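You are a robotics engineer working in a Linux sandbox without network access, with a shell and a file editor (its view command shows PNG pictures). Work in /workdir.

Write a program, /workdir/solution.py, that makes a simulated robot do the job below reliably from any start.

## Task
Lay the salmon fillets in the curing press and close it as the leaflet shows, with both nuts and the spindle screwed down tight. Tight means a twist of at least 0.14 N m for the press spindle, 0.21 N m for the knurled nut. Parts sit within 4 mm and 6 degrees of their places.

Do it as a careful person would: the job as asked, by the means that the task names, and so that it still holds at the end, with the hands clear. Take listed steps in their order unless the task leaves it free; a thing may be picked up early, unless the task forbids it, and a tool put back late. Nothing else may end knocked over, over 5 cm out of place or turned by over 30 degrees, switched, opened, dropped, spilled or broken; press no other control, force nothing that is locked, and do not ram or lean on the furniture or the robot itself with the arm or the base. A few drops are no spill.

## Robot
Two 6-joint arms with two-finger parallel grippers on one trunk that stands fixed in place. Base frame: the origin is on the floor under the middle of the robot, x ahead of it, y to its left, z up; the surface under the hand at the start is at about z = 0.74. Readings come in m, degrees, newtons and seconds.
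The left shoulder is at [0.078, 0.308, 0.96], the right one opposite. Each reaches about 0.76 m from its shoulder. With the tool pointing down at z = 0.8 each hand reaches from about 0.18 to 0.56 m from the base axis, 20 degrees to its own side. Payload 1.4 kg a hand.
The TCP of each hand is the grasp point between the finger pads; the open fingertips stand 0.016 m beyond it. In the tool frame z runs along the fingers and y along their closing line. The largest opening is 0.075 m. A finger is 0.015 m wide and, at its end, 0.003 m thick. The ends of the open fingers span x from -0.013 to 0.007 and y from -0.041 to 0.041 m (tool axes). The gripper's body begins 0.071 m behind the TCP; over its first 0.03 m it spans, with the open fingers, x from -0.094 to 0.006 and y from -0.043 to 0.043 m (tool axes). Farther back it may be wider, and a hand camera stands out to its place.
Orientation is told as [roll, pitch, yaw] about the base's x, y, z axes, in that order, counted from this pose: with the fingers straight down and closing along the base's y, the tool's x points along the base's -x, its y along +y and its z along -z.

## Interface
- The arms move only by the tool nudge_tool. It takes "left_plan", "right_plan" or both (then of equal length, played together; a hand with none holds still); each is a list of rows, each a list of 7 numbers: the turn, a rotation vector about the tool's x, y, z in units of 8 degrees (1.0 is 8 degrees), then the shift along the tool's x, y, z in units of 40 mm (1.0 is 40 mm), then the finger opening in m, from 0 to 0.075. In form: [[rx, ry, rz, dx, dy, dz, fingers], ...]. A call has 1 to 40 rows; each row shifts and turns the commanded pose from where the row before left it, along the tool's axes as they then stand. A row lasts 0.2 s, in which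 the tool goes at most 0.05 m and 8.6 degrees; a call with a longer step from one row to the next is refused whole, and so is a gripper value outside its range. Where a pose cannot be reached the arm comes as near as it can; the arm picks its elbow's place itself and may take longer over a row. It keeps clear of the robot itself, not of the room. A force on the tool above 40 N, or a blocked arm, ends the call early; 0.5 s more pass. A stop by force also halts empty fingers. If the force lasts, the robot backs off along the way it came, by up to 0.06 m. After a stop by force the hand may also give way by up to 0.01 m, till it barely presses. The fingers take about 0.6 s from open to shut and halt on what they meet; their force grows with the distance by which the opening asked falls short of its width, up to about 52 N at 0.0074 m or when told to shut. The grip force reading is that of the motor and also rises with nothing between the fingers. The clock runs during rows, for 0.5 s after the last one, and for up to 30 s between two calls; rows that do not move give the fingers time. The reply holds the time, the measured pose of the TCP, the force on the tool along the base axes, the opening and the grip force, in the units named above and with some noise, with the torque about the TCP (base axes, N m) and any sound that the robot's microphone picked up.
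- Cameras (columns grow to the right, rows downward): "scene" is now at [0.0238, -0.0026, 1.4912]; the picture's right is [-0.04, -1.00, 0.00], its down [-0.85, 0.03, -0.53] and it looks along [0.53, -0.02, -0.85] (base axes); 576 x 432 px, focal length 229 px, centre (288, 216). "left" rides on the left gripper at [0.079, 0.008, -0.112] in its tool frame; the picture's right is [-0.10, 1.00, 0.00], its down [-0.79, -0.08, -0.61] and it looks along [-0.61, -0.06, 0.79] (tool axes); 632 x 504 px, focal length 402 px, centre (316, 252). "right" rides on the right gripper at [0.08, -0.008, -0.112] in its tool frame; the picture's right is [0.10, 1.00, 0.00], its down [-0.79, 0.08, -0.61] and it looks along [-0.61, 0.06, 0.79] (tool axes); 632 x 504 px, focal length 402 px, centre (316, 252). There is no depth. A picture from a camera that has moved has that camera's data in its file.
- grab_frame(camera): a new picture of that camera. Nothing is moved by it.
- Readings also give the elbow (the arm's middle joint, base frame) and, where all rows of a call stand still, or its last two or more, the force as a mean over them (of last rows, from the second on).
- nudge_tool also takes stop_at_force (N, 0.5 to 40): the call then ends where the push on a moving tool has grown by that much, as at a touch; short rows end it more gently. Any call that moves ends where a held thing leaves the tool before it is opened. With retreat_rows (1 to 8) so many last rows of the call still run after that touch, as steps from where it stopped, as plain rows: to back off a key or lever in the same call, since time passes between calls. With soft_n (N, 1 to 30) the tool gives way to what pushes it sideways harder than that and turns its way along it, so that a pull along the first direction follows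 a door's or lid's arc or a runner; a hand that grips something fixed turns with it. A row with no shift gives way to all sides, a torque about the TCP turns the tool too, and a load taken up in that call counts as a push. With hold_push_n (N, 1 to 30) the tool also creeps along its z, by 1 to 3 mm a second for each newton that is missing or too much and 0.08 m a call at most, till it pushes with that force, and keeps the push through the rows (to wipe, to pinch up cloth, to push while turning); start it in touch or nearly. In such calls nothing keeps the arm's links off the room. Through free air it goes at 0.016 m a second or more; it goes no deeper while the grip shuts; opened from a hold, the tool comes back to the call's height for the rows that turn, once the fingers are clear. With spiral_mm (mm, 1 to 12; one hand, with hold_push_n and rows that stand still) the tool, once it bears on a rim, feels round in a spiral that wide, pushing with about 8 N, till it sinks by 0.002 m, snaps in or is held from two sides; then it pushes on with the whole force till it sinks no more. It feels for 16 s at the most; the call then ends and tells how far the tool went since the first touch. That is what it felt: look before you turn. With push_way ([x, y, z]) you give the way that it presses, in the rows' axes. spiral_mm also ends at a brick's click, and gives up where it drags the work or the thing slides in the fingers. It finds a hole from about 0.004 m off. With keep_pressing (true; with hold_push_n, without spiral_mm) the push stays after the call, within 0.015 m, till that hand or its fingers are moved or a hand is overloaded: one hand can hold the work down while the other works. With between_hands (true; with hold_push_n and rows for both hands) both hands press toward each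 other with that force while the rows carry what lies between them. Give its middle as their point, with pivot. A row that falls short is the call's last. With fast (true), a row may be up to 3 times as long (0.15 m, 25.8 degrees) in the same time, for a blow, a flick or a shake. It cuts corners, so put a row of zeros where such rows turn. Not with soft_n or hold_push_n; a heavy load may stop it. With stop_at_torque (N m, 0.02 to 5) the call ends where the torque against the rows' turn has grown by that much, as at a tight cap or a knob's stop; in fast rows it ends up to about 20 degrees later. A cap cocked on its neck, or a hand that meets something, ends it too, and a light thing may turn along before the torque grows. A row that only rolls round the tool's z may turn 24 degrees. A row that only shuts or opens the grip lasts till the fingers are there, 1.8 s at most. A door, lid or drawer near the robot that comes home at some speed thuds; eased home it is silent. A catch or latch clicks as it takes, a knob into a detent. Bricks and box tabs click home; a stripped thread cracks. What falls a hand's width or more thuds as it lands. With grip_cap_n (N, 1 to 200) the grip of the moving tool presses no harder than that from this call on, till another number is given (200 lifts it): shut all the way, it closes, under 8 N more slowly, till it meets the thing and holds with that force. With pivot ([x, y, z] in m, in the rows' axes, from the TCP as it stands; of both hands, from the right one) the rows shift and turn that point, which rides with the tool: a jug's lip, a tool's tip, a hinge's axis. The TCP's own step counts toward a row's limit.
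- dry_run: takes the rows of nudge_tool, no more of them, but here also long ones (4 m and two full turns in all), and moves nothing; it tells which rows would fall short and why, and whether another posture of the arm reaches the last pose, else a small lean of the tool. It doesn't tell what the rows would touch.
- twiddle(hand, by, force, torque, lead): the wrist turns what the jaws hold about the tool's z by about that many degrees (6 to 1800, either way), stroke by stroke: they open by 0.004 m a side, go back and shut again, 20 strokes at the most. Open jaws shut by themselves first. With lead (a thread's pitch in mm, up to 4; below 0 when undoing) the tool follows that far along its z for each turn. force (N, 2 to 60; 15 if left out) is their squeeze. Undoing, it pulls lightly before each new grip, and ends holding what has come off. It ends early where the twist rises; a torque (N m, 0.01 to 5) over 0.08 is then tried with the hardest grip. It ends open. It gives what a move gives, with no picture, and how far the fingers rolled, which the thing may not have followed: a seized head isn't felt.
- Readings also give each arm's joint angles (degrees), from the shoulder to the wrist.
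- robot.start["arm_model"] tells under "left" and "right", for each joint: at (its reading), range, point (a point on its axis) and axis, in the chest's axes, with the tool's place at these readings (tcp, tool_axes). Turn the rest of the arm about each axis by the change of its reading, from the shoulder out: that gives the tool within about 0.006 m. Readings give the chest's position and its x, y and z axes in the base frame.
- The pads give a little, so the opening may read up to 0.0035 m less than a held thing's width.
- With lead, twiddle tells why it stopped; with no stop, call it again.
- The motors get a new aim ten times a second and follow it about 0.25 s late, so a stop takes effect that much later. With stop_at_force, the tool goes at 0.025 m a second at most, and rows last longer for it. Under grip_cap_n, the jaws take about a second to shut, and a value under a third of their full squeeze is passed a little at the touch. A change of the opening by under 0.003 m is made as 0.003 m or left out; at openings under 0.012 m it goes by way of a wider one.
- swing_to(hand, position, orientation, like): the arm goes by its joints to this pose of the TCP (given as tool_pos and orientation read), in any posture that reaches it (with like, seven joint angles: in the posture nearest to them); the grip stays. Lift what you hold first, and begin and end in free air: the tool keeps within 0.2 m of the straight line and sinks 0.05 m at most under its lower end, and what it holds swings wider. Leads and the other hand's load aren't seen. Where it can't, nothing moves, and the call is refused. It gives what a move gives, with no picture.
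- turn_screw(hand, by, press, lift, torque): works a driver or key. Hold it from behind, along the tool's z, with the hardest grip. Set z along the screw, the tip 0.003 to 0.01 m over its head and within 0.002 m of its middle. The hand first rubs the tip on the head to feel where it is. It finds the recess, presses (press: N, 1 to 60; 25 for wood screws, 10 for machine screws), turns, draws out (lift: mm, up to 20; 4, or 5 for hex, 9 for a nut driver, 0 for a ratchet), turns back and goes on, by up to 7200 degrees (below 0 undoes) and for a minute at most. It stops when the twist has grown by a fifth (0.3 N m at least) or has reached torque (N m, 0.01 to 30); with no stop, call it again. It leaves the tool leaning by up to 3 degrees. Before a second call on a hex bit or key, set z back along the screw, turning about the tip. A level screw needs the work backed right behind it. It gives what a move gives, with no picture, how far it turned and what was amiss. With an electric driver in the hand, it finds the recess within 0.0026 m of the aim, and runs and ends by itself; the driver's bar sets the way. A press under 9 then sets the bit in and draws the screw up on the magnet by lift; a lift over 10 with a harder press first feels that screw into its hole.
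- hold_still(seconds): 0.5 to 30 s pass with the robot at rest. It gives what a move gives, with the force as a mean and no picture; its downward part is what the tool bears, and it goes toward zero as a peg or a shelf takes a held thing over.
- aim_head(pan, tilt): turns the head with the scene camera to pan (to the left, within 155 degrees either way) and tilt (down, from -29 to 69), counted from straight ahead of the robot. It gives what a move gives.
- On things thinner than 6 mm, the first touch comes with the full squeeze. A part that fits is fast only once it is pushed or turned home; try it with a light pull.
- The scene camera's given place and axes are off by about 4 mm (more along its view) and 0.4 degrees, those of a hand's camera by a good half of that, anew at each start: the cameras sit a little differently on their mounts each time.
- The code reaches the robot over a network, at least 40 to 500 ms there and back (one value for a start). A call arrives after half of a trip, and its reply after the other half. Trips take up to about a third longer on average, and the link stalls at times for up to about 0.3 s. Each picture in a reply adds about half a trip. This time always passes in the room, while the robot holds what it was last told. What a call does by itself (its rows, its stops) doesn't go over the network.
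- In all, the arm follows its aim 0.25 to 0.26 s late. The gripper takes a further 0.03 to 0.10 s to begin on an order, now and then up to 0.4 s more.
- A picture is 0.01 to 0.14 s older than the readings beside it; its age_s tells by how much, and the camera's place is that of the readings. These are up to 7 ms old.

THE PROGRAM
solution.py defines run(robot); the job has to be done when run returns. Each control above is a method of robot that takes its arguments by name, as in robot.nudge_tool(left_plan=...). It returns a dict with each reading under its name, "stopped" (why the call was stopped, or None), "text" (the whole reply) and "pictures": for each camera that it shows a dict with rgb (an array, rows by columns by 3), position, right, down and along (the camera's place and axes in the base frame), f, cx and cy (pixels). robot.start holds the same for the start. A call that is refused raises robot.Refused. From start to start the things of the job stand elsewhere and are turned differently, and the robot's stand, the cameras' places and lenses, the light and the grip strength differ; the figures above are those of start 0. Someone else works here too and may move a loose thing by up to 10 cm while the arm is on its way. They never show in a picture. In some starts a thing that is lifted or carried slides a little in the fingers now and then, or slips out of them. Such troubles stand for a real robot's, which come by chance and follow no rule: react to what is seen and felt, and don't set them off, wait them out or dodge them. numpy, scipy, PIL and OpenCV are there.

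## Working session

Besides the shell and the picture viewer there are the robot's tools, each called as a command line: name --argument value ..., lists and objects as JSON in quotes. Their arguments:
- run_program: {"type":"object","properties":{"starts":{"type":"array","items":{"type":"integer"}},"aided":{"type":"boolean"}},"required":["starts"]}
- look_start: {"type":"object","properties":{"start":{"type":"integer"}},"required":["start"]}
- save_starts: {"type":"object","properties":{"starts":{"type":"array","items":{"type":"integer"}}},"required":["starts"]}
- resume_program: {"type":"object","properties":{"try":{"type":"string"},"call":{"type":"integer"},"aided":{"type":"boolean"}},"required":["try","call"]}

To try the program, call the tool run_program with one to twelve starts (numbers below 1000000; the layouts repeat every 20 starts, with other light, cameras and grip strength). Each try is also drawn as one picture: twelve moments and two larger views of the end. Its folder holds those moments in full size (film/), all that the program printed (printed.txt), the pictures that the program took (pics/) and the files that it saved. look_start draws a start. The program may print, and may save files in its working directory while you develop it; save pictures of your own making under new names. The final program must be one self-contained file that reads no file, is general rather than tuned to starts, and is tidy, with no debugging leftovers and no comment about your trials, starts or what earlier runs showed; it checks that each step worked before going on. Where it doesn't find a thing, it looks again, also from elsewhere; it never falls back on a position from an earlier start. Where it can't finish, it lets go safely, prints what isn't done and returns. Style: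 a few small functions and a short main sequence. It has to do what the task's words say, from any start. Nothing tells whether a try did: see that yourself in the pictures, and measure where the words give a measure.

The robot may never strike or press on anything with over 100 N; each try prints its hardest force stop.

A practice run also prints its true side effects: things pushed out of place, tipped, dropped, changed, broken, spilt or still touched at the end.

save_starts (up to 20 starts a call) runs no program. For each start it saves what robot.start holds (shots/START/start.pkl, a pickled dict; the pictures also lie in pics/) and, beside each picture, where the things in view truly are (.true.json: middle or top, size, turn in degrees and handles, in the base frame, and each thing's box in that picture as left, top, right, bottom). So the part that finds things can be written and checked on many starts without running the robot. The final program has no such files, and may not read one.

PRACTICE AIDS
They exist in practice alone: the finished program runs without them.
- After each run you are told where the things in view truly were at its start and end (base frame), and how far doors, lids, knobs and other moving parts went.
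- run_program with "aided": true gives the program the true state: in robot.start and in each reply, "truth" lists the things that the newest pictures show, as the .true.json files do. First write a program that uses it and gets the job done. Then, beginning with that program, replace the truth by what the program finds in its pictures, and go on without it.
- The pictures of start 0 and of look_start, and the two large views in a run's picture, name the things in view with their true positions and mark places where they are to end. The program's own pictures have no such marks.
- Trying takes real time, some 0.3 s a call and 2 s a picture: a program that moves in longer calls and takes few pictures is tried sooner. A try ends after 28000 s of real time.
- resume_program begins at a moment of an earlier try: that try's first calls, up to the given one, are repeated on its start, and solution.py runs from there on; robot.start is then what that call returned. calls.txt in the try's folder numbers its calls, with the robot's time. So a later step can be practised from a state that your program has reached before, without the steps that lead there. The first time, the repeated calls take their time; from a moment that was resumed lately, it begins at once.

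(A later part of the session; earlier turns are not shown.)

```bash
cd /workdir && sed -n 201,349p runs/022_start10/log.txt | grep -v "trim\|view" | cut -c1-230 | awk 'NR<14 || NR>34' | grep -v "shut" | head -100
```

```text
[438  685.5] look r 0.2s w27.0 nut 0.99  inhand [ 3.2  0.1 22.3] off [ 0.4 -0.2 -0.4] turn 0.2 lean 0.2 | low:
[439  685.5] look l 0.3s w74.9 nut 0.90  inhand [ 3.4  0.1 22.1] off [ 0.1 -0.  -0.3] turn 0.2 lean 0.2 | low: collar0.4
[441  691.7] creep [0. 0. 5.] went [-0.2  0.1  2. ] F [5.4 2.7 7.2] -> [ 2.3  1.5 -6.4]
[442  691.7] look r 0.3s w27.0 nut 1.00  inhand [ 3.4  0.1 22.1] off [ 0.3  0.3 -0. ] turn -0.0 lean 0.1 | low:
[443  691.7] look l 0.2s w74.9 nut 1.00  inhand [ 3.3  0.1 22.1] off [ 0.3  0.3 -0.2] turn -0.0 lean 0.1 | low: collar0.4
[444  694.2] creep [ 0.  0. -1.] went [-0.3 -0.  -1.6] F [ 2.3  1.5 -6.4] -> [-7.5 -5.5 -6.3]
[450  708.0] look r 0.2s w74.9 nut 0.98  off [ 0.3 -0.4 -1.1] turn 0.1 lean 0.1 | low:
[450  708.0] SEATED nut [ 0.3 -0.4 -1.1] turn 0.1 lean 0.1
[451  709.5] SNAP 8 knurled nut
[453  714.2] look r 0.1s w74.9 nut 0.98  | low:
[453  714.2] TAKE nut [327.3  33.7 740.1] left  cost 0.2 tilt 10 swing 0 open 43 at [ 0.  0. 10.]
[457  725.3] look l 0.2s w42.9 nut 0.99  | low:
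[460  729.7] look l 0.2s w42.9 nut 0.97  | low:
[497  806.7] stroke 0 True at [1.5 1.1 0.2] az -140.0 F [-6.3 -6.4  0. ] Mz 0.137 (0.08) dev [ 0.1  0.2 -0.2  0.7  0.8  0.8] w28.3 
[501  814.4] look r 0.2s w44.2 nut 0.94  off [-0.3 -0.1 -1.5] turn 0.1 lean 0.4 | low:
[503  823.5] stroke 1 True at [-0.2 -0.2  0.6] az -140.1 F [-6.  -6.   0.3] Mz 0.107 (0.07) dev [ 0.1  0.7 -0.8  1.3  0.2  0.5] w27.3 
[507  831.3] look r 0.2s w44.2 nut 0.96  off [-0.4 -0.1 -1.9] turn 0.3 lean 0.4 | low:
[511  843.5] stroke 2 True at [ 1.1  0.5 -1.4] az -140.0 F [-5.4 -5.7 -0.5] Mz 0.103 (0.06) dev [ 0.1  0.3 -0.2  0.6  0.9  0.9] w29.1 
[515  851.3] look r 0.2s w43.9 nut 0.95  off [-0.4 -0.2 -2.4] turn -0.5 lean 0.4 | low:
[518  861.4] stroke 3 True at [ 1.3  0.9 -1.1] az -139.5 F [-5.  -5.6  1. ] Mz 0.115 (0.07) dev [ 0.   0.8 -1.1  1.2  0.7  1.4] w28.9 
[522  869.2] look r 0.3s w43.9 nut 0.96  off [-0.4 -0.2 -2.9] turn -0.1 lean 0.4 | low:
[524  878.8] stroke 4 True at [ 1.2  0.7 -0.5] az -140.0 F [-6.2 -5.3  0.4] Mz 0.117 (0.07) dev [ 0.1 -0.2  0.7  0.   1.   0.5] w27.3 
[528  886.6] look r 0.2s w44.5 nut 0.97  off [-0.5 -0.2 -3.3] turn -0.4 lean 0.4 | low:
[530  895.6] stroke 5 True at [1.3 0.8 0.3] az -139.6 F [-4.8 -5.1 -0.9] Mz 0.142 (0.10) dev [-0.  -0.2  0.8  0.1  0.6  1. ] w28.9 
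[534  903.2] look r 0.3s w43.7 nut 0.95  off [-0.5 -0.2 -3.8] turn 0.0 lean 0.4 | low:
[536  912.4] stroke 6 True at [0.9 0.6 0.2] az -139.5 F [-5.4 -5.4  0.1] Mz 0.102 (0.06) dev [ 0.1  0.2 -0.   0.7  0.7  1.2] w29.1 
[540  920.3] look r 0.2s w44.2 nut 0.97  off [-0.5 -0.2 -4.3] turn 0.1 lean 0.4 | low:
[542  929.8] stroke 7 True at [1.2 1.  1. ] az -139.6 F [-5.8 -4.3  0.5] Mz 0.114 (0.07) dev [-0.   0.3  0.2  0.4  0.6  0.9] w27.3 
[546  937.6] look r 0.2s w44.2 nut 0.99  off [-0.5 -0.2 -4.9] turn -0.1 lean 0.4 | low:
[547  939.9]    BASE MOVED nudge_tool (0.478, 0.058, 0.822, -87.0)
[548  947.9] stroke 8 True at [-0.9 -0.9  1.4] az -139.6 F [-4.2 -6.   0.5] Mz 0.095 (0.07) dev [ 0.  -0.1  0.8  0.1 -0.1  1.1] w27.0 
[552  955.6] look r 0.2s w44.2 nut 1.00  off [-0.5 -0.2 -5.4] turn 0.4 lean 0.4 | low:
[556  975.2] stroke 9 True at [0.2 0.2 0. ] az -139.9 F [-5.1 -5.2 -0.7] Mz 0.116 (0.08) dev [-0.1 -0.   0.9 -0.2  0.2  0.7] w28.6 
[560  983.3] look r 0.2s w43.7 nut 0.96  off [-0.6 -0.2 -5.8] turn 0.3 lean 0.4 | low:
[564 1002.1] stroke 10 True at [0.6 0.1 0.8] az -139.9 F [-5.3 -6.   0.2] Mz 0.141 (0.10) dev [-0.1 -0.4  1.6 -0.9  0.3  0.8] w29.1 
[568 1009.9] look r 0.2s w44.2 nut 0.99  off [-0.6 -0.2 -6.4] turn 0.2 lean 0.4 | low:
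[573 1034.6] stroke 11 True at [1.  0.5 2. ] az -139.1 F [-6.6 -5.4 -1.8] Mz 0.357 (0.31) dev [-0.2 -0.3  1.6 -1.   0.8  1.8] w28.6 
[574 1035.8] SNAP stopped
[575 1037.4] more 0 at [0.5 0.2 1.9] az -140.2 F [-6.6 -6.2  0.2] Mz 0.385 (0.34) dev [-0.4 -0.2  1.4 -0.8  0.6  1.7] w28.6 
[576 1039.5] more 1 at [0.  0.1 1.9] az -141.3 F [-6.6 -5.6 -1.6] Mz 0.349 (0.31) dev [-0.3 -0.4  1.7 -1.1  0.7  1.6] w28.9 
[577 1042.0] more 2 at [-0.2  0.1  2.1] az -142.2 F [-6.9 -5.4 -0.5] Mz 0.378 (0.34) dev [-0.3 -0.3  1.6 -1.   0.7  1.8] w28.9 
[578 1044.9] more 3 at [0.5 0.1 2.3] az -143.3 F [-6.5 -6.2 -0.3] Mz 0.375 (0.33) dev [-0.4 -0.7  2.3 -1.5  0.6  1.6] w28.9 
[579 1048.3] more 4 at [ 0.5 -0.   2.5] az -144.2 F [-6.2 -6.7 -0.4] Mz 0.314 (0.27) dev [-0.4 -0.3  1.7 -1.   0.7  1.8] w28.9 
[580 1051.9] more 5 at [0.6 0.1 2.9] az -145.5 F [-5.3 -4.3 -0.4] Mz 0.315 (0.28) dev [-0.4 -1.   3.  -2.   0.6  1.4] w29.1 
[581 1056.0] more 6 at [-0.1  0.1  2.8] az -146.2 F [-7.  -6.  -0.3] Mz 0.321 (0.28) dev [-0.3 -0.4  1.9 -1.2  0.6  1.8] w29.1 
[582 1060.4] more 7 at [-0.2 -0.1  3.1] az -147.7 F [4.5 3.4 4.5] Mz 0.234 (0.26) dev [-0.6 -0.8  2.6 -1.9 -0.2  0.9] w29.1 
[583 1060.4] look r 0.3s w29.1 nut 0.94  off [-0.4 -0.2 -6.6] turn 0.3 lean 0.4 | low:
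[584 1062.0]    BASE MOVED nudge_tool (0.479, 0.059, 0.822, -86.0)
[587 1068.9] look r 0.2s w44.2 nut 0.99  off [-0.4 -0.1 -6.8] turn 0.1 lean 0.4 | low:
[592 1090.7] stroke 12 True at [ 1.9 -0.8  2.6] az -138.5 F [-5.2 -5.1 -0.5] Mz 0.390 (0.35) dev [-0.5 -0.2  1.3 -0.4  0.5  1.8] w28.1 
[593 1091.8] SNAP stopped
[594 1093.5] more 0 at [ 1.4 -1.2  2.6] az -139.3 F [-6.6 -6.  -0.2] Mz 0.364 (0.32) dev [-0.5 -0.2  1.4 -0.8  0.6  1.7] w28.3 
[595 1095.3] more 1 at [ 1.  -1.3  2.7] az -140.1 F [-6.2 -5.9 -0.6] Mz 0.408 (0.37) dev [-0.5 -0.3  1.7 -0.9  0.6  2. ] w28.3 
[596 1095.3] look r 0.3s w28.3 nut 0.99  off [-0.4 -0.2 -6.7] turn 0.2 lean 0.4 | low:
[600 1100.4] look r 0.4s w44.5 nut 0.98  off [-0.3 -0.1 -6.7] turn -0.4 lean 0.4 | low:
[601 1102.0] SNAP tight
[601 1102.0] SWEEP left 0 -220 tilt 169.99999999999997
[604 1110.5] look l 0.2s w43.7 nut 0.92  off [ 0.2 -0.3 -1.1] turn 0.1 lean 0.2 | low:
[606 1113.2] look l 0.2s w43.7 nut 0.95  off [ 0.1 -0.3 -0.3] turn -0.2 lean 0.2 | low:
[608 1123.7] stroke 0 True at [ 1.6 -0.5  0.6] az 140.5 F [ 7.1 -1.5 -0.2] Mz 0.097 (0.12) dev [-0.  -0.3  0.2  0.8 -0.  -1. ] w27.3 
[612 1134.3] look l 0.2s w44.5 nut 0.94  off [ 0.  -0.3 -0.8] turn 0.2 lean 0.2 | low:
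[615 1146.3] stroke 1 True at [ 2.3 -1.  -3. ] az 140.3 F [-4.5  1.3 -3.2] Mz 0.099 (0.08) dev [ 0.1 -0.8  1.1 -0.4  0.4 -0.9] w27.6 
[619 1156.7] look l 0.2s w44.5 nut 0.93  off [-0.  -0.3 -1.4] turn -0.2 lean 0.2 | low:
[622 1169.2]    BASE MOVED nudge_tool (0.48, 0.059, 0.822, -86.0)
[622 1169.2] stroke 2 True at [ 1.1 -2.3 -1.5] az 140.5 F [-5.5  0.9 -5. ] Mz 0.058 (0.04) dev [ 0.  -0.5  0.7 -0.2  0.2 -1.2] w27.3 
[626 1180.0] look l 0.2s w44.5 nut 0.94  off [-0.1 -0.3 -2.1] turn -0.4 lean 0.2 | low:
[629 1192.2] stroke 3 True at [ 2.  -2.4 -0.6] az 140.3 F [ 5.6 -1.7  3. ] Mz 0.045 (0.07) dev [-0.  -0.6  0.9 -0.2  0.1 -1.2] w27.3 
[633 1202.5] look l 0.2s w44.5 nut 0.96  off [-0.1 -0.2 -2.8] turn 0.5 lean 0.2 | low:
[636 1215.1] stroke 4 True at [ 1.5 -1.9 -0.8] az 140.7 F [-3.4  1.7 -1.8] Mz 0.075 (0.06) dev [-0.  -0.7  1.1 -0.4 -0.  -1.3] w27.3 
[640 1225.3] look l 0.2s w44.5 nut 0.96  off [-0.1 -0.2 -3.6] turn 0.4 lean 0.2 | low:
[643 1238.1]    BASE MOVED nudge_tool (0.481, 0.059, 0.822, -87.0)
[643 1238.1] stroke 5 True at [ 1.8 -3.8  0.5] az 140.6 F [-5.2  2.2 -7.5] Mz 0.107 (0.08) dev [ 0.1 -1.   1.1 -0.4 -0.3 -1.1] w27.3 
[647 1247.9] look l 0.2s w44.5 nut 0.98  off [-0.1 -0.2 -4.5] turn 0.5 lean 0.2 | low:
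[657 1275.0]    BASE MOVED nudge_tool (0.482, 0.06, 0.822, -87.0)
[657 1275.0] stroke 6 True at [ 2.4 -5.1  1.1] az 140.6 F [-7.   2.1 -0.3] Mz 0.070 (0.03) dev [ 0.1 -0.6  1.2 -0.7 -0.2 -1.2] w27.3 
[661 1284.7] look l 0.2s w44.2 nut 0.98  off [-0.1 -0.2 -5.2] turn -0.1 lean 0.3 | low:
[671 1312.2]    BASE MOVED nudge_tool (0.486, 0.061, 0.822, -89.0)
[672 1315.4]    ! nudge_tool stopped in row 10 (left hand): the torque grew by the amount asked; the commanded pose is now the measured one
[672 1315.4] stroke 7 False at [ 2.2 -7.1  0.7] az -141.4 F [-0.2  2.1 -0.5] Mz -0.018 (-0.03) dev [0. 0. 0. 0. 0. 0.] w27.6 
[673 1316.5] SNAP stopped
[674 1318.4] more 0 at [ 1.7 -6.9  1.3] az -141.6 F [ 8.9 -1.5  1.1] Mz 0.204 (0.24) dev [ 0.1 -0.2 -0.1  0.9 -1.8 -2.2] w27.6 
[675 1320.7] more 1 at [ 1.1 -6.7  0.4] az -141.8 F [-5.8  4.5  0.3] Mz 0.436 (0.40) dev [ 0.1  0.4 -0.5  1.2 -1.9 -3.1] w27.6 
[676 1320.7] look l 0.4s w27.6 nut 0.96  off [ 0.9  0.6 -5.8] turn 0.5 lean 0.2 | low: sachet0.0
[680 1325.7] look l 0.2s w43.7 nut 0.98  off [ 0.7  0.4 -6. ] turn -0.3 lean 0.3 | low:
[681 1327.3] SNAP tight
[681 1327.3] END cpu 82
```

```bash
cd /workdir && grep -h "would meet" runs/*/calls_full.txt | grep -o -E "(left|right)_joint angles: \[[^]]*\] \| (left|right)_elbow: \[[^]]*\]|(left|right) hand out of reach.{0,140}" | cut -c1-200 | paste - - - | awk '{print}' | cut -c1-420 | awk 'NR%3==1' | head -20; grep -c "would meet" runs/*/log.txt | grep -v ":0"; sed -n 12,14p runs/022_start8/log.txt | cut -c1-200; grep -n -E "TAKE|PRINT|SEATED|SNAP|SPOT|PULL|BASE MOVED|!|SWEEP|stroke" runs/022_start8/log.txt | cut -c1-200 | head -90
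```

```text
left_joint angles: [27.8, 0.9, 0.0, 157.7, -14.4, 88.3, 3.0] | left_elbow: [0.0811, 0.289, 1.224]	left hand out of reach, approached as far as the arm can: row 8 (row 8: the arm would meet the robot's body; short by 0.018 m and 6.0 degrees) | right_tool_pos: [	right_joint angles: [-48.7, -5.8, 0.0, 98.4, 77.1, 90.9, 1.6] | right_elbow: [0.0548, -0.2949, 1.2231]
left_joint angles: [-9.7, -3.0, 0.0, 119.9, 38.2, 52.4, -55.1] | left_elbow: [0.066, 0.301, 1.224]	right_joint angles: [57.6, 67.3, 0.0, 51.2, 21.7, 134.8, 35.6] | right_elbow: [0.2012, -0.077, 1.0621]	right hand out of reach, approached as far as the arm can: row 2 (row 2: the arm would meet the other arm; short by 0.004 m and 2.0 degrees) | right joints allow a
left_joint angles: [72.1, 61.8, 0.0, 63.3, 32.5, 139.4, 71.8] | left_elbow: [0.137, 0.059, 1.0849]	left hand out of reach, approached as far as the arm can: row 2 (row 2: the arm would meet the robot's body; short by 0.004 m and 0.0 degrees) | right_tool_pos: [	right_joint angles: [-44.5, -5.4, 0.0, 97.7, 78.3, 91.9, 0.6] | right_elbow: [0.0569, -0.2969, 1.2229]
left_joint angles: [72.2, 62.0, 0.0, 62.8, 32.5, 139.3, 71.9] | left_elbow: [0.138, 0.0591, 1.084]	left hand out of reach, approached as far as the arm can: row 1 (row 1: the arm would meet the robot's body; short by 0.004 m and 1.0 degrees) | right_tool_pos: [	right_joint angles: [-44.5, -5.4, 0.0, 97.7, 78.3, 91.9, 0.6] | right_elbow: [0.0569, -0.2969, 1.2229]
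left_joint angles: [72.1, 62.0, 0.0, 63.0, 32.3, 139.2, 72.0] | left_elbow: [0.138, 0.0591, 1.084]	left hand out of reach, approached as far as the arm can: row 2 (row 2: the arm would meet the robot's body; short by 0.009 m and 0.0 degrees) | right_tool_pos: [	right_joint angles: [-44.5, -5.4, 0.0, 97.7, 78.3, 91.9, 0.6] | right_elbow: [0.0569, -0.2969, 1.2229]
runs/017_start0/log.txt:1
runs/019_start5/log.txt:5
runs/022_start4/log.txt:7
[ 33   72.7] view l beam dist 0.28 az 162 el 42 2s
[ 35   79.3] look l 0.2s w74.9 beam 1.00 err[ 0.  1. -0.] tilt 0/0 | low:
[ 35   79.3] PULL beam [650.2 105.1 740. ] right catch [638.9 -17.6 775.1] q [ 23.7  64.1  69.6  -3.6  67.8 -61.7] legs [ 25.  -43.3] [50.  0.] 4s
11:[ 32   69.1] SNAP survey
14:[ 35   79.3] PULL beam [650.2 105.1 740. ] right catch [638.9 -17.6 775.1] q [ 23.7  64.1  69.6  -3.6  67.8 -61.7] legs [ 25.  -43.3] [50.  0.] 4s
21:[ 58  130.3] TAKE beam [681.3  61.3 740.1] left  cost 5.8 tilt 50 swing 0 open 51 at [75. -0. 11.]
59:[137  251.1] PRINT press beam: the press beam has moved
62:[139  256.6] NOT SEATED beam [-1.3 -0.  19.3] turn -0.1 lean 0.4
63:[139  256.6] TAKE beam [509.2  91.8 887.7] left  cost 0.6 tilt 20 swing 0 open 60 at [ 0.  0. 11.]
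85:[192  328.4] PRINT press beam: the left arm cannot reach that far
86:[192  328.4] SPOT [510.3 539.4 740. ] 168 2s
90:[203  353.5] TAKE beam [512.1 537.7 739.5] left  cost 1.1 tilt 20 swing 0 open 51 at [ 0.  0. 11.]
115:[261  433.3] PRINT press beam: the left arm cannot reach that far
116:[261  433.3] SPOT [510.3 539.4 740. ] 168 2s
120:[272  459.7] TAKE beam [511.3 537.6 739.3] left  cost 1.1 tilt 20 swing 0 open 51 at [ 0.  0. 11.]
150:[352  570.7]    BASE MOVED nudge_tool (0.514, 0.095, 0.822, -87.0)
164:[386  621.7] SEATED beam [-0.7 -0.1 -0.1] turn -0.3 lean 0.2
165:[387  623.1] SNAP 6 press beam
166:[387  623.1] SEATED beam [-0.7 -0.1 -0.1] turn -0.3 lean 0.2
169:[390  629.3] TAKE collar [656.6 359.  739.8] left  cost 2.8 tilt 30 swing 0 open 41 at [0.  0.  5.2]
201:[460  732.1] SEATED collar [ 0.   0.5 -0.4] turn 0.1 lean 0.0
202:[461  733.5] SNAP 7 collar
205:[464  740.8] TAKE collar [439.4 505.9 739.6] left  cost 1.4 tilt 10 swing 0 open 41 at [0.  0.  5.2]
236:[539  852.4] SEATED collar [-0.  -0.4 -0.3] turn 0.3 lean 0.2
237:[540  854.0] SNAP 7 collar
238:[540  854.0] SEATED collar [-0.   0.6 -0.4] turn 0.1 lean 0.1
239:[540  854.0] SEATED collar [-0.  -0.4 -0.3] turn 0.3 lean 0.2
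242:[543  864.3] TAKE nut [387.8 -27.7 740.1] right  cost 0.5 tilt 30 swing -0 open 43 at [ 0.  0. 10.]
258:[580  918.0]    BASE MOVED nudge_tool (0.513, 0.095, 0.822, -86.0)
265:[598  942.2]    BASE MOVED nudge_tool (0.512, 0.095, 0.822, -86.0)
266:[600  945.4]    BASE MOVED nudge_tool (0.512, 0.094, 0.822, -87.0)
271:[608  959.0]    BASE MOVED nudge_tool (0.511, 0.094, 0.822, -87.0)
278:[617  974.7] SEATED nut [ 0.4 -0.7 -1.2] turn 0.3 lean 0.1
279:[618  976.2] SNAP 8 knurled nut
282:[621  985.3] TAKE nut [345.7 209.6 740.2] left  cost 0.2 tilt 10 swing 0 open 43 at [ 0.  0. 10.]
311:[672 1065.0] SEATED nut [-0.6 -0.9 -2.4] turn 0.3 lean 0.0
312:[673 1066.5] SNAP 8 knurled nut
313:[673 1066.5] SEATED nut [ 0.4 -0.7 -1.2] turn 0.3 lean 0.1
314:[673 1066.5] SEATED nut [-0.6 -0.9 -2.4] turn 0.3 lean 0.0
315:[673 1066.5] SWEEP right 0 -130 tilt 130.0
320:[683 1092.0]    BASE MOVED nudge_tool (0.509, 0.092, 0.822, -88.0)
321:[683 1092.0] stroke 0 True at [-1.9  3.1 -4.3] az -130.4 F [-4.9 -7.6  0. ] Mz 0.115 (0.05) dev [ 0.  -0.1 -0.4  0.6  0.1  0.5] w27.6 
325:[691 1112.0]    BASE MOVED nudge_tool (0.513, 0.092, 0.822, -86.0)
326:[691 1112.0] stroke 1 True at [ 0.8 -2.4 -0.7] az -130.5 F [-1.6 -4.1  0.1] Mz 0.088 (0.07) dev [ 0.1  0.2 -0.4  0.8 -0.6  0.9] w28.7 
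330:[701 1133.4]    BASE MOVED nudge_tool (0.513, 0.091, 0.822, -86.0)
331:[701 1133.4] stroke 2 True at [ 0.4 -2.  -0.5] az -129.2 F [-3.6 -6.9  0. ] Mz 0.126 (0.09) dev [ 0.1  0.5 -1.   2.   0.4  1.9] w29.4 
335:[708 1151.8]    BASE MOVED nudge_tool (0.512, 0.09, 0.822, -87.0)
336:[708 1151.8] stroke 3 True at [-0.6  0.9 -1.9] az -129.3 F [-3.6 -8.9 -0.6] Mz 0.170 (0.11) dev [ 0.2  0.5 -1.3  1.4  0.9  1.7] w29.0 
337:[709 1152.8] SNAP stopped
347:[721 1185.1]    BASE MOVED nudge_tool (0.512, 0.089, 0.822, -87.0)
350:[725 1190.7]    BASE MOVED nudge_tool (0.511, 0.089, 0.822, -87.0)
352:[726 1197.5]    BASE MOVED nudge_tool (0.514, 0.089, 0.822, -86.0)
353:[726 1197.5] stroke 4 True at [ 1.8 -0.5 -3.2] az -129.7 F [-3.1 -7.3 -1.1] Mz 0.158 (0.11) dev [ 0.1  0.4 -0.6  1.   0.7  1.5] w27.6 
357:[736 1219.8] stroke 5 True at [ 0.5 -1.4  1.2] az -129.4 F [-3.6 -7.1 -0.9] Mz 0.121 (0.08) dev [ 0.1  1.2 -1.8  2.   0.4  1.9] w29.0 
361:[744 1238.2]    BASE MOVED nudge_tool (0.514, 0.087, 0.822, -86.0)
362:[744 1238.2] stroke 6 True at [-0.2  0.6 -2.4] az -129.3 F [-3.4 -8.6  0.3] Mz 0.146 (0.09) dev [ 0.2  0.4 -1.   0.9  1.4  1.9] w29.4 
363:[745 1239.8]    BASE MOVED nudge_tool (0.514, 0.086, 0.822, -86.0)
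367:[753 1260.9] stroke 7 True at [-2.  -1.3 -1.9] az -130.4 F [6.3 6.6 4. ] Mz 0.005 (0.04) dev [ 0.   0.  -0.1  0.5 -0.6  0.7] w27.6 
371:[761 1281.8]    BASE MOVED nudge_tool (0.515, 0.086, 0.822, -86.0)
372:[761 1281.8] stroke 8 True at [ 0.1 -1.7 -0.5] az -130.0 F [-0.4 -3.9 -0.2] Mz 0.074 (0.06) dev [ 0.1 -0.2  0.5  0.2 -0.1  0.9] w28.3 
376:[770 1303.3]    BASE MOVED nudge_tool (0.516, 0.086, 0.822, -85.0)
377:[770 1303.3] stroke 9 True at [ 1.3 -2.1 -2.9] az -129.4 F [-3.7 -7.4 -0.1] Mz 0.140 (0.10) dev [ 0.1  1.  -2.   2.3  1.   1.9] w29.4 
381:[779 1323.5]    BASE MOVED nudge_tool (0.517, 0.085, 0.822, -85.0)
382:[779 1323.5] stroke 10 True at [ 1.  -2.8 -1.9] az -129.2 F [-3.2 -7.6 -0.3] Mz 0.092 (0.06) dev [ 0.1  1.  -1.7  2.1  0.8  2.1] w29.4 
386:[787 1348.3]    BASE MOVED nudge_tool (0.516, 0.085, 0.822, -85.0)
387:[788 1350.1] stroke 11 True at [ 1.2  1.  -2.7] az -129.2 F [-3.8 -7.2  0. ] Mz 0.180 (0.12) dev [ 0.   1.  -2.1  2.3  0.9  1.9] w27.6 
388:[789 1351.1] SNAP stopped
400:[805 1389.4]    BASE MOVED nudge_tool (0.516, 0.085, 0.822, -86.0)
402:[806 1399.6]    BASE MOVED nudge_tool (0.513, 0.083, 0.822, -87.0)
403:[807 1401.4]    BASE MOVED nudge_tool (0.515, 0.083, 0.822, -86.0)
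404:[807 1401.4] stroke 12 True at [ 0.6  4.5 -5. ] az -129.8 F [ -5.5 -10.   -1.5] Mz 0.210 (0.10) dev [ 0.1  0.6 -1.5 -0.   1.4  1.2] w27.6 
405:[808 1402.5] SNAP stopped
408:[811 1409.8]    BASE MOVED nudge_tool (0.515, 0.082, 0.822, -86.0)
413:[815 1424.1]    BASE MOVED nudge_tool (0.516, 0.082, 0.822, -86.0)
417:[818 1429.5]    BASE MOVED nudge_tool (0.515, 0.082, 0.822, -86.0)
421:[826 1454.8] stroke 13 True at [-0.2  1.3 -0.5] az -130.0 F [-5.8 -9.5 -0.5] Mz 0.216 (0.14) dev [-0.   0.2 -0.1 -0.2  0.4  1.1] w29.0 
422:[827 1455.9] SNAP stopped
430:[835 1481.2]    BASE MOVED nudge_tool (0.514, 0.082, 0.822, -86.0)
433:[839 1489.1]    BASE MOVED nudge_tool (0.514, 0.081, 0.822, -86.0)
437:[844 1497.0]    ! nudge_tool stopped in row 5 (right hand): the torque grew by the amount asked; the commanded pose is now the measured one
438:[844 1497.0] stroke 14 False at [0.7 0.2 0.8] az -8.3 F [-8.1  0.7 -3.9] Mz -0.203 (-0.16) dev [0. 0. 0. 0. 0. 0.] w27.3 
439:[845 1498.1] SNAP stopped
446:[855 1513.1] SNAP tight
447:[855 1513.1] SWEEP left -10 -200 tilt 169.99999999999997
451:[862 1538.1]    BASE MOVED nudge_tool (0.514, 0.082, 0.822, -86.0)
452:[862 1538.1] stroke 0 True at [-1.1  2.3 -0.8] az 160.4 F [ 0.7  1.4 -0.2] Mz 0.058 (0.06) dev [ 0.   0.4 -0.1  0.7 -0.4 -0.2] w29.0 
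456:[870 1559.4] stroke 1 True at [-1.1  0.4 -0.8] az 160.0 F [-2.2  1.  -2.7] Mz 0.082 (0.08) dev [ 0.   0.3 -0.8  0.7 -0.1 -0.5] w29.4 
460:[878 1582.8] stroke 2 True at [-0.8  0.2 -3. ] az 159.6 F [ 9.1 -1.8 -0.4] Mz 0.081 (0.09) dev [-0.1  0.3 -1.   0.8 -0.1 -0. ] w28.3 
464:[892 1614.3] stroke 3 True at [-0.1  2.9 -5.3] az 159.7 F [-6.4  0.3 -0.1] Mz 0.109 (0.10) dev [-0.   0.7 -1.6  1.6  0.1 -0.1] w27.6 
467:[905 1638.5]    BASE MOVED nudge_tool (0.513, 0.082, 0.822, -86.0)
469:[906 1645.6] stroke 4 True at [ 1.2  1.1 -4.5] az 160.0 F [ 5.3 -1.4  4.9] Mz 0.035 (0.05) dev [-0.   1.  -1.9  1.5 -0.  -0.3] w27.6 
473:[920 1676.2] stroke 5 True at [-0.4  2.1 -5.2] az 159.6 F [ 7.5 -1.4  4.8] Mz 0.074 (0.08) dev [ 0.   1.4 -2.8  2.5 -0.1 -0.1] w27.6 
477:[934 1706.8] stroke 6 True at [-0.1  1.8 -4.4] az 159.8 F [-6.2  0.7  0.1] Mz 0.088 (0.08) dev [ 0.   0.9 -1.9  1.9 -0.1 -0.3] w27.6 
```

```bash
cd /workdir && cat build.sh ed.py m.sh && wc -l src/* && cat src/a_geom.py src/c_arm.py
```

```text
#!/bin/bash
# build.sh [experiment.py]: dev build; with "final" the plain program
cd /workdir
if [ "$1" = final ]; then cat src/*.py > solution.py; else (echo "import os; os.environ['OMP_NUM_THREADS']=os.environ['OPENBLAS_NUM_THREADS']='1'"; cat src/*.py dev.py $1) > solution.py; fi
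python3 -c "import ast;ast.parse(open('solution.py').read())" && wc -l solution.py
def sub(f,a,b,n=1):
    f=f if '/' in f or f.endswith('.py') else [p for p in __import__('glob').glob('/workdir/src/*.py') if p.split('/')[-1].startswith(f)][0]
    s=open(f).read(); assert a in s,(f,a); open(f,'w').write(s.replace(a,b) if n==0 else s.replace(a,b,n))
def span(f,a,b,new):
    f=f if '/' in f or f.endswith('.py') else [p for p in __import__('glob').glob('/workdir/src/*.py') if p.split('/')[-1].startswith(f)][0]
    s=open(f).read(); i=s.index(a); j=s.index(b,i) if b else len(s); open(f,'w').write(s[:i]+new+s[j:])
#!/bin/bash
# m.sh cols scale run:n ...
python3 - "$@" <<'P'
import sys; sys.path.insert(0,'/workdir')
from mont import mont
import cv2,glob
ims=[]
for a in sys.argv[3:]:
    p=a.split(':'); f=glob.glob(f'/workdir/runs/{int(p[0]):03d}_start{p[1]}/d{int(p[2]):04d}.jpg')[0]; im=cv2.imread(f)
    if len(p)>3:
        x,y,w,h=map(int,p[3].split(',')); im=im[y:y+h,x:x+w]
    im=cv2.resize(im,None,fx=float(sys.argv[2]),fy=float(sys.argv[2]),interpolation=cv2.INTER_AREA)
    cv2.putText(im,':'.join(p[1:3]),(4,16),0,.55,(0,255,255),1); ims.append(im)
mont(ims,cols=int(sys.argv[1]))
P
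  236 src/a_geom.py
  248 src/b_see.py
  131 src/c_arm.py
  201 src/d_world.py
  141 src/e_move.py
  329 src/f_plan.py
  141 src/g_cell.py
  168 src/h_skill.py
   48 src/i_screw.py
   68 src/m_main.py
 1711 total
"""Packs the curing press as its leaflet shows and screws it down.

Every part has a small solid model. Its outline is fitted in the pictures, and one Kalman filter keeps the
parts' poses together with the arms' own errors. Grips and paths are chosen by reach and clearance.
Poses are 4x4 matrices in the base frame, lengths are metres (mm in the tables) and angles degrees.
"""
import collections
import contextlib
import copy
import functools
import itertools

import cv2
import numpy as np
from numpy.linalg import inv, norm, solve
from scipy.spatial.transform import Rotation

TABLE = .74
UP = np.array([0, 0, 1.])
DOWNWARD = np.diag([-1., 1., -1., 1.])


class Trouble(Exception):
    """A step did not work."""


# ---------------------------------------------------------------- poses

def frame(R=np.eye(3), p=(0, 0, 0)):
    T = np.eye(4)
    T[:3, :3], T[:3, 3] = R, p
    return T


def shift(x=0., y=0., z=0.):
    return frame(p=(x, y, z))


def spin(axis, degrees):
    T = np.eye(4)
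    i, j = {'x': (1, 2), 'y': (2, 0), 'z': (0, 1)}[axis]
    T[i, i] = T[j, j] = np.cos(np.radians(degrees))
    T[j, i] = np.sin(np.radians(degrees))
    T[i, j] = -T[j, i]
    return T


def twist(x):
    """The pose for a shift x[:3] and a rotation vector x[3:] in radians."""
    return frame(cv2.Rodrigues(np.array(x[3:], float))[0], x[:3])


def untwist(T):
    return np.r_[T[:3, 3], Rotation.from_matrix(T[:3, :3]).as_rotvec()]


def adjoint(T):
    R = T[:3, :3]
    return np.block([[R, np.cross(T[:3, 3], R.T).T], [0 * R, R]])


def apply(T, points):
    return np.asarray(points) @ T[:3, :3].T + T[:3, 3]


def heading(v):
    return np.degrees(np.arctan2(v[1], v[0]))


def wrap(degrees, period=360):
    return (degrees + period / 2) % period - period / 2


def lean(T):
    return np.degrees(np.arccos(np.clip(T[2, 2], -1, 1)))


def level(T, z):
    """T set flat at the height z."""
    return shift(T[0, 3], T[1, 3], z) @ spin('z', heading(T[:3, 0]))


def between(A, B, steps):
    """Even steps from A, left out, to B."""
    x = untwist(inv(A) @ B)
    return [A @ twist(x * i / steps) for i in range(1, steps + 1)]


def hand_pose(p, azimuth, tilt, roll=0.):
    """The tool at p, leaning from straight down by tilt toward the azimuth, and rolled about itself."""
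    return shift(*p) @ spin('z', azimuth) @ spin('y', -tilt) @ spin('z', roll) @ DOWNWARD


def spread(mm, degrees):
    """Standard deviations of a pose."""
    return np.r_[np.ones(3) * mm / 1000, np.radians(np.ones(3) * degrees)]


# ---------------------------------------------------------------- models of the parts

def slab(a, b, z0, z1, marks, r=0., x=0., y=0.):
    """An a by b prism with corners rounded by r. Its marks: s solid, t top rim, b bottom rim, v sides,
    h rim of a hole, o only the outline shows, r all edges are rounded by r, k six lobes."""
    return np.array([x, y, a / 2, b / 2, r, z0, z1]) / 1000, marks


def drum(d, z0, z1, marks, x=0., y=0.):
    return slab(d, d, z0, z1, marks, d / 2, x, y)


def contour(x, y, a, b, r):
    arc = np.linspace(0, np.pi / 2, 8 if r else 1)
    corners = np.array([[1, 1], [-1, 1], [-1, -1], [1, -1]]) * [a - r, b - r] + [x, y]
    points = np.vstack([c + r * np.c_[np.cos(arc + k * np.pi / 2), np.sin(arc + k * np.pi / 2)]
                        for k, c in enumerate(corners)])
    return points[norm(points - np.roll(points, 1, 0), axis=1) > 1e-6]


def edges_of(size, marks):
    """Rows of point, direction, the two faces' normals, whether it shows only as an outline, and its radius."""
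    x, y, a, b, r, z0, z1 = size
    radius = r if 'r' in marks else 0.
    ring = contour(x, y, a - radius, b - radius, r - radius)
    if 'k' in marks:
        ring *= 1 + .07 * np.cos(6 * np.arctan2(ring[:, 1:], ring[:, :1]))
    z0, z1 = z0 + radius, z1 - radius
    sides = np.roll(ring, -1, 0) - ring
    normals = np.c_[sides[:, 1], -sides[:, 0], 0 * sides[:, 0]] / norm(sides, axis=1)[:, None]
    lines = []
    for p, side, n, before in zip(ring, sides, normals, np.roll(normals, 1, 0)):
        if 't' in marks or 'h' in marks:
            lines.append((np.r_[p, z1], np.r_[side, 0], UP, UP if 'h' in marks else n, 'o' in marks))
        if 'b' in marks:
            lines.append((np.r_[p, z0], np.r_[side, 0], -UP, n, 'o' in marks))
        if 'v' in marks:
            lines.append((np.r_[p, z0], UP * (z1 - z0), before, n, r > 0))
    return [np.r_[p + d * (i + .5) / count, d / norm(d), n1, n2, smooth, radius]
            for p, d, n1, n2, smooth in lines for count in [max(1, round(norm(d) / .002))] for i in range(count)]


def faces_of(size):
    """The planes that bound a solid, with a sphere round it."""
    x, y, a, b, r, z0, z1 = size
    angles = np.arange(0, 2 * np.pi, np.pi / (10 if r else 2))
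    n = np.c_[np.cos(angles), np.sin(angles), 0 * angles]
    offsets = n[:, :2] @ [x, y] + abs(n[:, :2]) @ [a - r, b - r] + r
    return (np.vstack([n, UP, -UP]), np.r_[offsets, z1, -z0],
            np.array([x, y, (z0 + z1) / 2]), norm([a, b, (z1 - z0) / 2]))


def skin_of(size, step):
    """Points on a solid's top, bottom and sides."""
    x, y, a, b, r, z0, z1 = size
    axes = [np.linspace(lo, hi, 2 + int((hi - lo) / step)) for lo, hi in ((-a, a), (-b, b), (z0, z1))]
    points = np.array(list(itertools.product(*axes)))
    points = points[(abs(points[:, 0]) == a) | (abs(points[:, 1]) == b) | np.isin(points[:, 2], (z0, z1))]
    core = np.clip(points[:, :2], [r - a, r - b], [a - r, b - r])
    out = points[:, :2] - core
    points[:, :2] = core + out * np.minimum(1, r / (norm(out, axis=1, keepdims=True) + 1e-9)) + [x, y]
    return points


class Kind:
    """A sort of part: its colour, its model and how rough that is (mm), the turn after which it looks the
    same (0 if round), and the ways in which it can lie on the table."""

    def __init__(self, name, colour, pieces, period=180, rough=.15, rests=(np.eye(4),)):
        self.name, self.colour, self.period, self.rough, self.rests = name, colour, period, rough, rests
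        self.body, self.pieces = pieces[0][0], pieces
        self.height, self.bears = max(size[6] for size, _ in pieces), self.body[2] > .04
        self.edges = np.array([row for piece in pieces for row in edges_of(*piece)])
        self.solids = np.array([size for size, marks in pieces if 's' in marks])
        self.faces = [faces_of(size) for size in self.solids]
        self.radius = max(norm(centre) + r for _, _, centre, r in self.faces)
        self.skin = np.vstack([skin_of(size, max(.01, self.radius / 15)) for size in self.solids])
        self.box = (self.skin.max(0) + self.skin.min(0)) / 2, np.ptp(self.skin, axis=0) / 2

    def stances(self):
        """The poses in which it may lie at a spot."""
        step = np.clip(.7 / self.radius, 4, 15)
        return [spin('z', turn) @ rest for rest in self.rests
                for turn in np.arange(0, 360 if lean(rest) else self.period or 1, step)
                if self is not LEAFLET or abs(wrap(turn)) < 15]

    def distance(self, points):
        """Signed distance of points in the part's frame from the part."""
        x, y, a, b, r, z0, z1 = self.solids.T[:, :, None]
        dx, dy = abs(points[:, 0] - x) - a + r, abs(points[:, 1] - y) - b + r
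        flat = np.hypot(np.maximum(dx, 0), np.maximum(dy, 0)) + np.minimum(np.maximum(dx, dy), 0) - r
        dz = np.maximum(points[:, 2] - z1, z0 - points[:, 2])
        return (np.hypot(np.maximum(flat, 0), np.maximum(dz, 0)) + np.minimum(np.maximum(flat, dz), 0)).min(0)

    def hides(self, eye, points):
        """Which points the part hides from the eye, all in the part's frame."""
        hidden = np.zeros(len(points), bool)
        length = norm(points - eye, axis=1)
        rays = (points - eye) / length[:, None]
        for normals, offsets, centre, radius in self.faces:
            k = np.flatnonzero(norm(centre - eye) ** 2 - (rays @ (centre - eye)) ** 2 < radius ** 2)
            slope = rays[k] @ normals.T + 1e-12
            t = (offsets - .0003 - normals @ eye) / slope
            enter, leave = np.where(slope < 0, t, 0).max(1), np.where(slope > 0, t, 9).min(1)
            hidden[k] |= enter < np.minimum(leave, length[k] - .0005)
        return hidden


ENDS = (-1, 1)
STUD_X = 118
BASE = Kind('press base', 'wood', [
    slab(280, 150, 3.6, 24, 'stbvr', 2.4),
    *(drum(17.9, 24, 128.2, 'stbv', s * STUD_X) for s in ENDS),
    *(drum(7.7, 128.2, 163, 'sv', s * STUD_X) for s in ENDS),
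    *(drum(7.3, 24, 28, 'sbv', s * x, y) for s in ENDS for x, y in ((97.4, 0), (60, 64.5), (60, -64.5)))])
DISH = Kind('curing dish', 'blue', [
    slab(183.8, 117.4, .3, 35.8, 'tbv', 10.5), slab(179, 112.6, 0, 35.8, 'h', 9), slab(184, 118, 0, 4, 's', 11),
    *(slab(174, 2.4, 0, 35.7, 's', y=s * 57.5) for s in ENDS),
    *(slab(2.4, 108, 0, 35.7, 's', x=s * 90.7) for s in ENDS)], rough=.4)
RACK = Kind('drain rack', 'white', [
    slab(172.2, 106.3, 0, 8.3, 'st'), *(slab(5, 79.4, 0, 8.3, 'h', x=16 * i) for i in range(-4, 5)),
    *(slab(3, 32, 8.3, 58, 'stv', x=s * 84) for s in ENDS)])
SACHET = Kind('juniper sachet', 'linen', [slab(70, 22.3, -.3, 18.3, 'stbvor', 7.8)], rough=.4)
FILLET = Kind('salmon fillet', 'salmon', [slab(93, 47.7, -.2, 26.6, 'stbvor', 2.7)], rough=.6)
LEMON = Kind('lemon slice', 'yellow', [drum(41.7, .3, 9.7, 'stbv')], 0, .25)
CUCUMBER = Kind('cucumber slice', 'green', [drum(40.9, .3, 9.8, 'stbv')], 0, .25)
PLATE = Kind('press plate', 'white', [slab(156, 103.8, .6, 7.4, 'stbv'), drum(27, 7.4, 25.9, 'stbv')])
CAP = Kind('thrust cap', 'steel', [drum(37.3, .2, 14.1, 'stbv')], 0)
BEAM = Kind('press beam', 'wood', [
    slab(272, 38.1, .4, 20, 'stbv'), drum(12.5, 0, 20, 'h'), *(drum(9, 0, 20, 'h', s * STUD_X) for s in ENDS)])
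COLLAR = Kind('collar', 'red', [drum(27.7, 1, 8.9, 'stbv'), drum(8.8, 0, 8.9, 'h')], 0, .25)
NUT = Kind('knurled nut', 'brass', [drum(29.6, 5.1, 16.1, 'stbv'), drum(8.1, 0, 16.1, 'h'), drum(16, 0, 5, 's')], 0)
LYING = shift(-.06, 0, .0058) @ spin('y', 74)
SPINDLE = Kind('press spindle', 'black', [
    drum(45, 60.2, 74, 'stbvok'), drum(21.3, 50.3, 60.2, 'sbvo'), drum(11, 0, 50.3, 'sbvo')], 60, .4, (LYING, np.eye(4)))
BLOCK = Kind('spindle block', 'wood', [slab(60, 60, 0, 33.8, 'stbv'), drum(13.3, 0, 33.8, 'h')], 90, .3)
BOARD = Kind('cutting board', 'blue salmon yellow green', [slab(260, 125, 0, 8, 'st', 3)], rough=1.2)
LEAFLET = Kind('leaflet', 'white', [slab(297, 420, -4, 0, 'st', x=148.5)], 360, 6, (shift(z=.004) @ spin('y', -60),))


# ---------------------------------------------------------------- the arms

JOINT_RANGE = np.array([[-148, -88, 2, -88, 2, -118.], [173, 118, 175, 88, 178, 118.]])
MOUNTS = {'left': twist([.08, .0089, -.1116, -.4961, -.5473, 1.6017]),
          'right': twist([.0798, -.0078, -.1115, -.5331, -.4835, 1.4154])}
OPEN = .075
FINGER_Z = np.array([16, 12, 6, 0, -8, -20, -32, -44, -56, -71.])
FINGER_THICK = np.array([2.75, 3.5, 4.5, 5.6, 6.9, 11.2, 16.3, 21.2, 25.8, 30])
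FINGER_BACK = np.array([-3, -7.6, -13.4, -18.5, -25.5, -36.3, -47.5, -58, -72, -92])
HAND = [skin_of(size, 1) for size, _ in (slab(104, 100, -240, -62, '', x=-44), slab(95, 36, -130, -95, '', x=47))]


def finger(width, side):
    """The four corners of each section of a finger, in the tool's frame."""
    inner = .15 + np.maximum(0, -FINGER_Z) * .065
    corners = ((6.8, FINGER_THICK), (6.8, inner), (FINGER_BACK, inner), (FINGER_BACK, .7 * inner + .3 * FINGER_THICK))
    return np.stack([np.c_[x + 0 * y, side * (y + 500 * width), FINGER_Z] for x, y in corners], 1) / 1000


class Chain:
    """An arm's kinematics, with the errors between what its motors read and where its hand is:
    joint offsets, sag under its weight, a shift and turn of the whole arm, and a rest that fades as it moves."""
    REST = spread(.7, .17)
    SIGMA = np.r_[np.radians([.7, .7, .7, 3, 3, 3]), np.radians([.1, .15, .7, 1]), spread(9, .6), REST]

    def __init__(self, name, belief):
        belief.add(self, self.SIGMA)
        self.belief, self.name, self.side, self.white = belief, name, 1 if name == 'left' else -1, None
        self.error, self.mount = np.zeros(len(self.SIGMA)), MOUNTS[name]
        self.shoulder = np.array([.06, .3 * self.side, .96])
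        self.q, self.width = np.zeros(6), OPEN

    def links(self, q):
        s = self.side
        steps = (shift(*self.shoulder) @ spin('z', -s * q[0]), shift(.02) @ spin('y', q[1]),
                 shift(z=.264) @ spin('y', q[2] - 90), shift(.245, 0, .06) @ spin('y', q[3] - 90),
                 shift(z=-.074) @ spin('x', s * (q[4] - 90)), spin('z', s * q[5]), shift(-.044, 0, -.1663) @ DOWNWARD)
        return np.array(list(itertools.accumulate(steps, np.matmul)))

    def axes(self, links):
        """Each joint's motion as a twist about the origin, in columns."""
        a = links[range(6), :3, [2, 1, 1, 1, 0, 2]] * np.array([-1, 1, 1, 1, 1, 1])[:, None]
        a[[0, 4, 5]] *= self.side
        return np.c_[np.cross(links[:6, :3, 3], a), a].T

    def solve(self, T):
        """The joint angles that read as T, and the reach to spare."""
        wrist = apply(T, [-.044, 0, -.1663]) - self.shoulder
        azimuth = heading(wrist)
        M = spin('z', -azimuth) @ T @ DOWNWARD
        pitch, yaw, roll = np.arctan2(M[0, 2], M[2, 2]), -np.arcsin(M[1, 2]), np.arctan2(M[1, 0], M[1, 1])
        out, up = norm(wrist[:2]) - .02 + .074 * np.sin(pitch), wrist[2] + .074 * np.cos(pitch)
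        upper, fore, span = .264, np.hypot(.245, .06), np.hypot(out, up)
        bend = np.arccos(np.clip((span ** 2 - upper ** 2 - fore ** 2) / (2 * upper * fore), -1, 1))
        q1 = np.arctan2(out, up) - np.arctan2(fore * np.sin(bend), upper + fore * np.cos(bend))
        q2 = bend + np.arctan2(.06, .245)
        q = np.degrees([0, q1, q2, pitch + np.pi - q1 - q2, np.pi / 2 + self.side * yaw, self.side * roll])
        q[0] = -self.side * azimuth
        return q, upper + fore - span

    def weight(self, q):
        """The torque of the arm's weight on the shoulder, elbow and first two wrist joints."""
        links = self.links(q)
        p = links[:, :3, 3]
        centres = np.array([(p[1] + p[2]) / 2, (p[2] + p[3]) / 2, (p[3] + p[4]) / 2, p[4] * .55 + p[6] * .45])
        forces = np.outer([1.3, 1, .45, 1.1], -9.8 * UP)
        loads = np.cumsum(np.c_[forces, np.cross(centres, forces)][::-1], 0)[::-1]
        return (self.axes(links)[:, 1:5].T * loads).sum(1)

    def slack(self, q):
        return np.degrees(self.error[:6] + np.r_[0, self.error[6:10] * self.weight(q), 0])

    def stance(self):
        return shift(*self.shoulder) @ twist(self.error[10:16]) @ shift(*-self.shoulder)

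    def true_pose(self, q):
        return self.stance() @ self.links(q + self.slack(q))[6] @ twist(self.error[16:])

    def joints(self, T):
        """The readings at which the tool truly is at T, or None if it cannot get there."""
        q, spare = self.solve(inv(self.stance()) @ T @ twist(-self.error[16:]))
        if spare < .002:
            return None
        q = q - self.slack(q - np.degrees(self.error[:6]))
        return q if q[2] > 22 and (q > JOINT_RANGE[0] + 2).all() and (q < JOINT_RANGE[1] - 2).all() else None

    @property
    def tool(self):
        return self.true_pose(self.q)

    pose = tool

    @property
    def camera(self):
        return self.tool @ self.mount

    def take_place(self, told):
        self.q = self.solve(told @ inv(MOUNTS[self.name]))[0]

    def sensitivity(self):
        axes = self.axes(self.links(self.q + self.slack(self.q)))
        return np.c_[axes, axes[:, 1:5] * self.weight(self.q), adjoint(shift(*self.shoulder)), adjoint(self.tool)]

    def correct(self, step):
        self.error += step

    def mask_hand(self, view):
        bodies = [np.vstack(pair) for side in ENDS for f in [finger(self.width, side)] for pair in zip(f, f[1:])]
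        if view.owner is self:
            half = max(.046, self.width / 2 + .03)
            bodies.append([(.006, side * half, z) for side in ENDS for z in (-.0615, -.13)])
        else:
            bodies += HAND
        for body in bodies:
            points = apply(inv(view.owner.camera) @ self.tool, body)
            if points[:, 2].min() > .015:
                view.cover(points)

    def find_mount(self, view):
        """Where the camera truly sits, from the open fingers in its picture."""
        lines = [line for side in ENDS for f in [finger(OPEN, side)] for line in (f[:-1, 0], f[1:-2, 2], f[0, :2])]
        points = np.array([a + (b - a) * t for line in lines for a, b in zip(line, line[1:]) for t in np.arange(.06, 1, .125)])
        along = np.repeat([(b - a) / norm(b - a) for line in lines for a, b in zip(line, line[1:])], 8, 0)
        C = inv(MOUNTS[self.name])
        k = view.pixels(apply(C, points))[:, 1] < 365
        A = adjoint(MOUNTS[self.name])
        fit = view.fit(points[k], along[k], C, A @ np.diag(spread(2.2, .1) ** 2) @ A.T)
        self.mount = inv(C @ twist(fit.error))
        return fit.share
```

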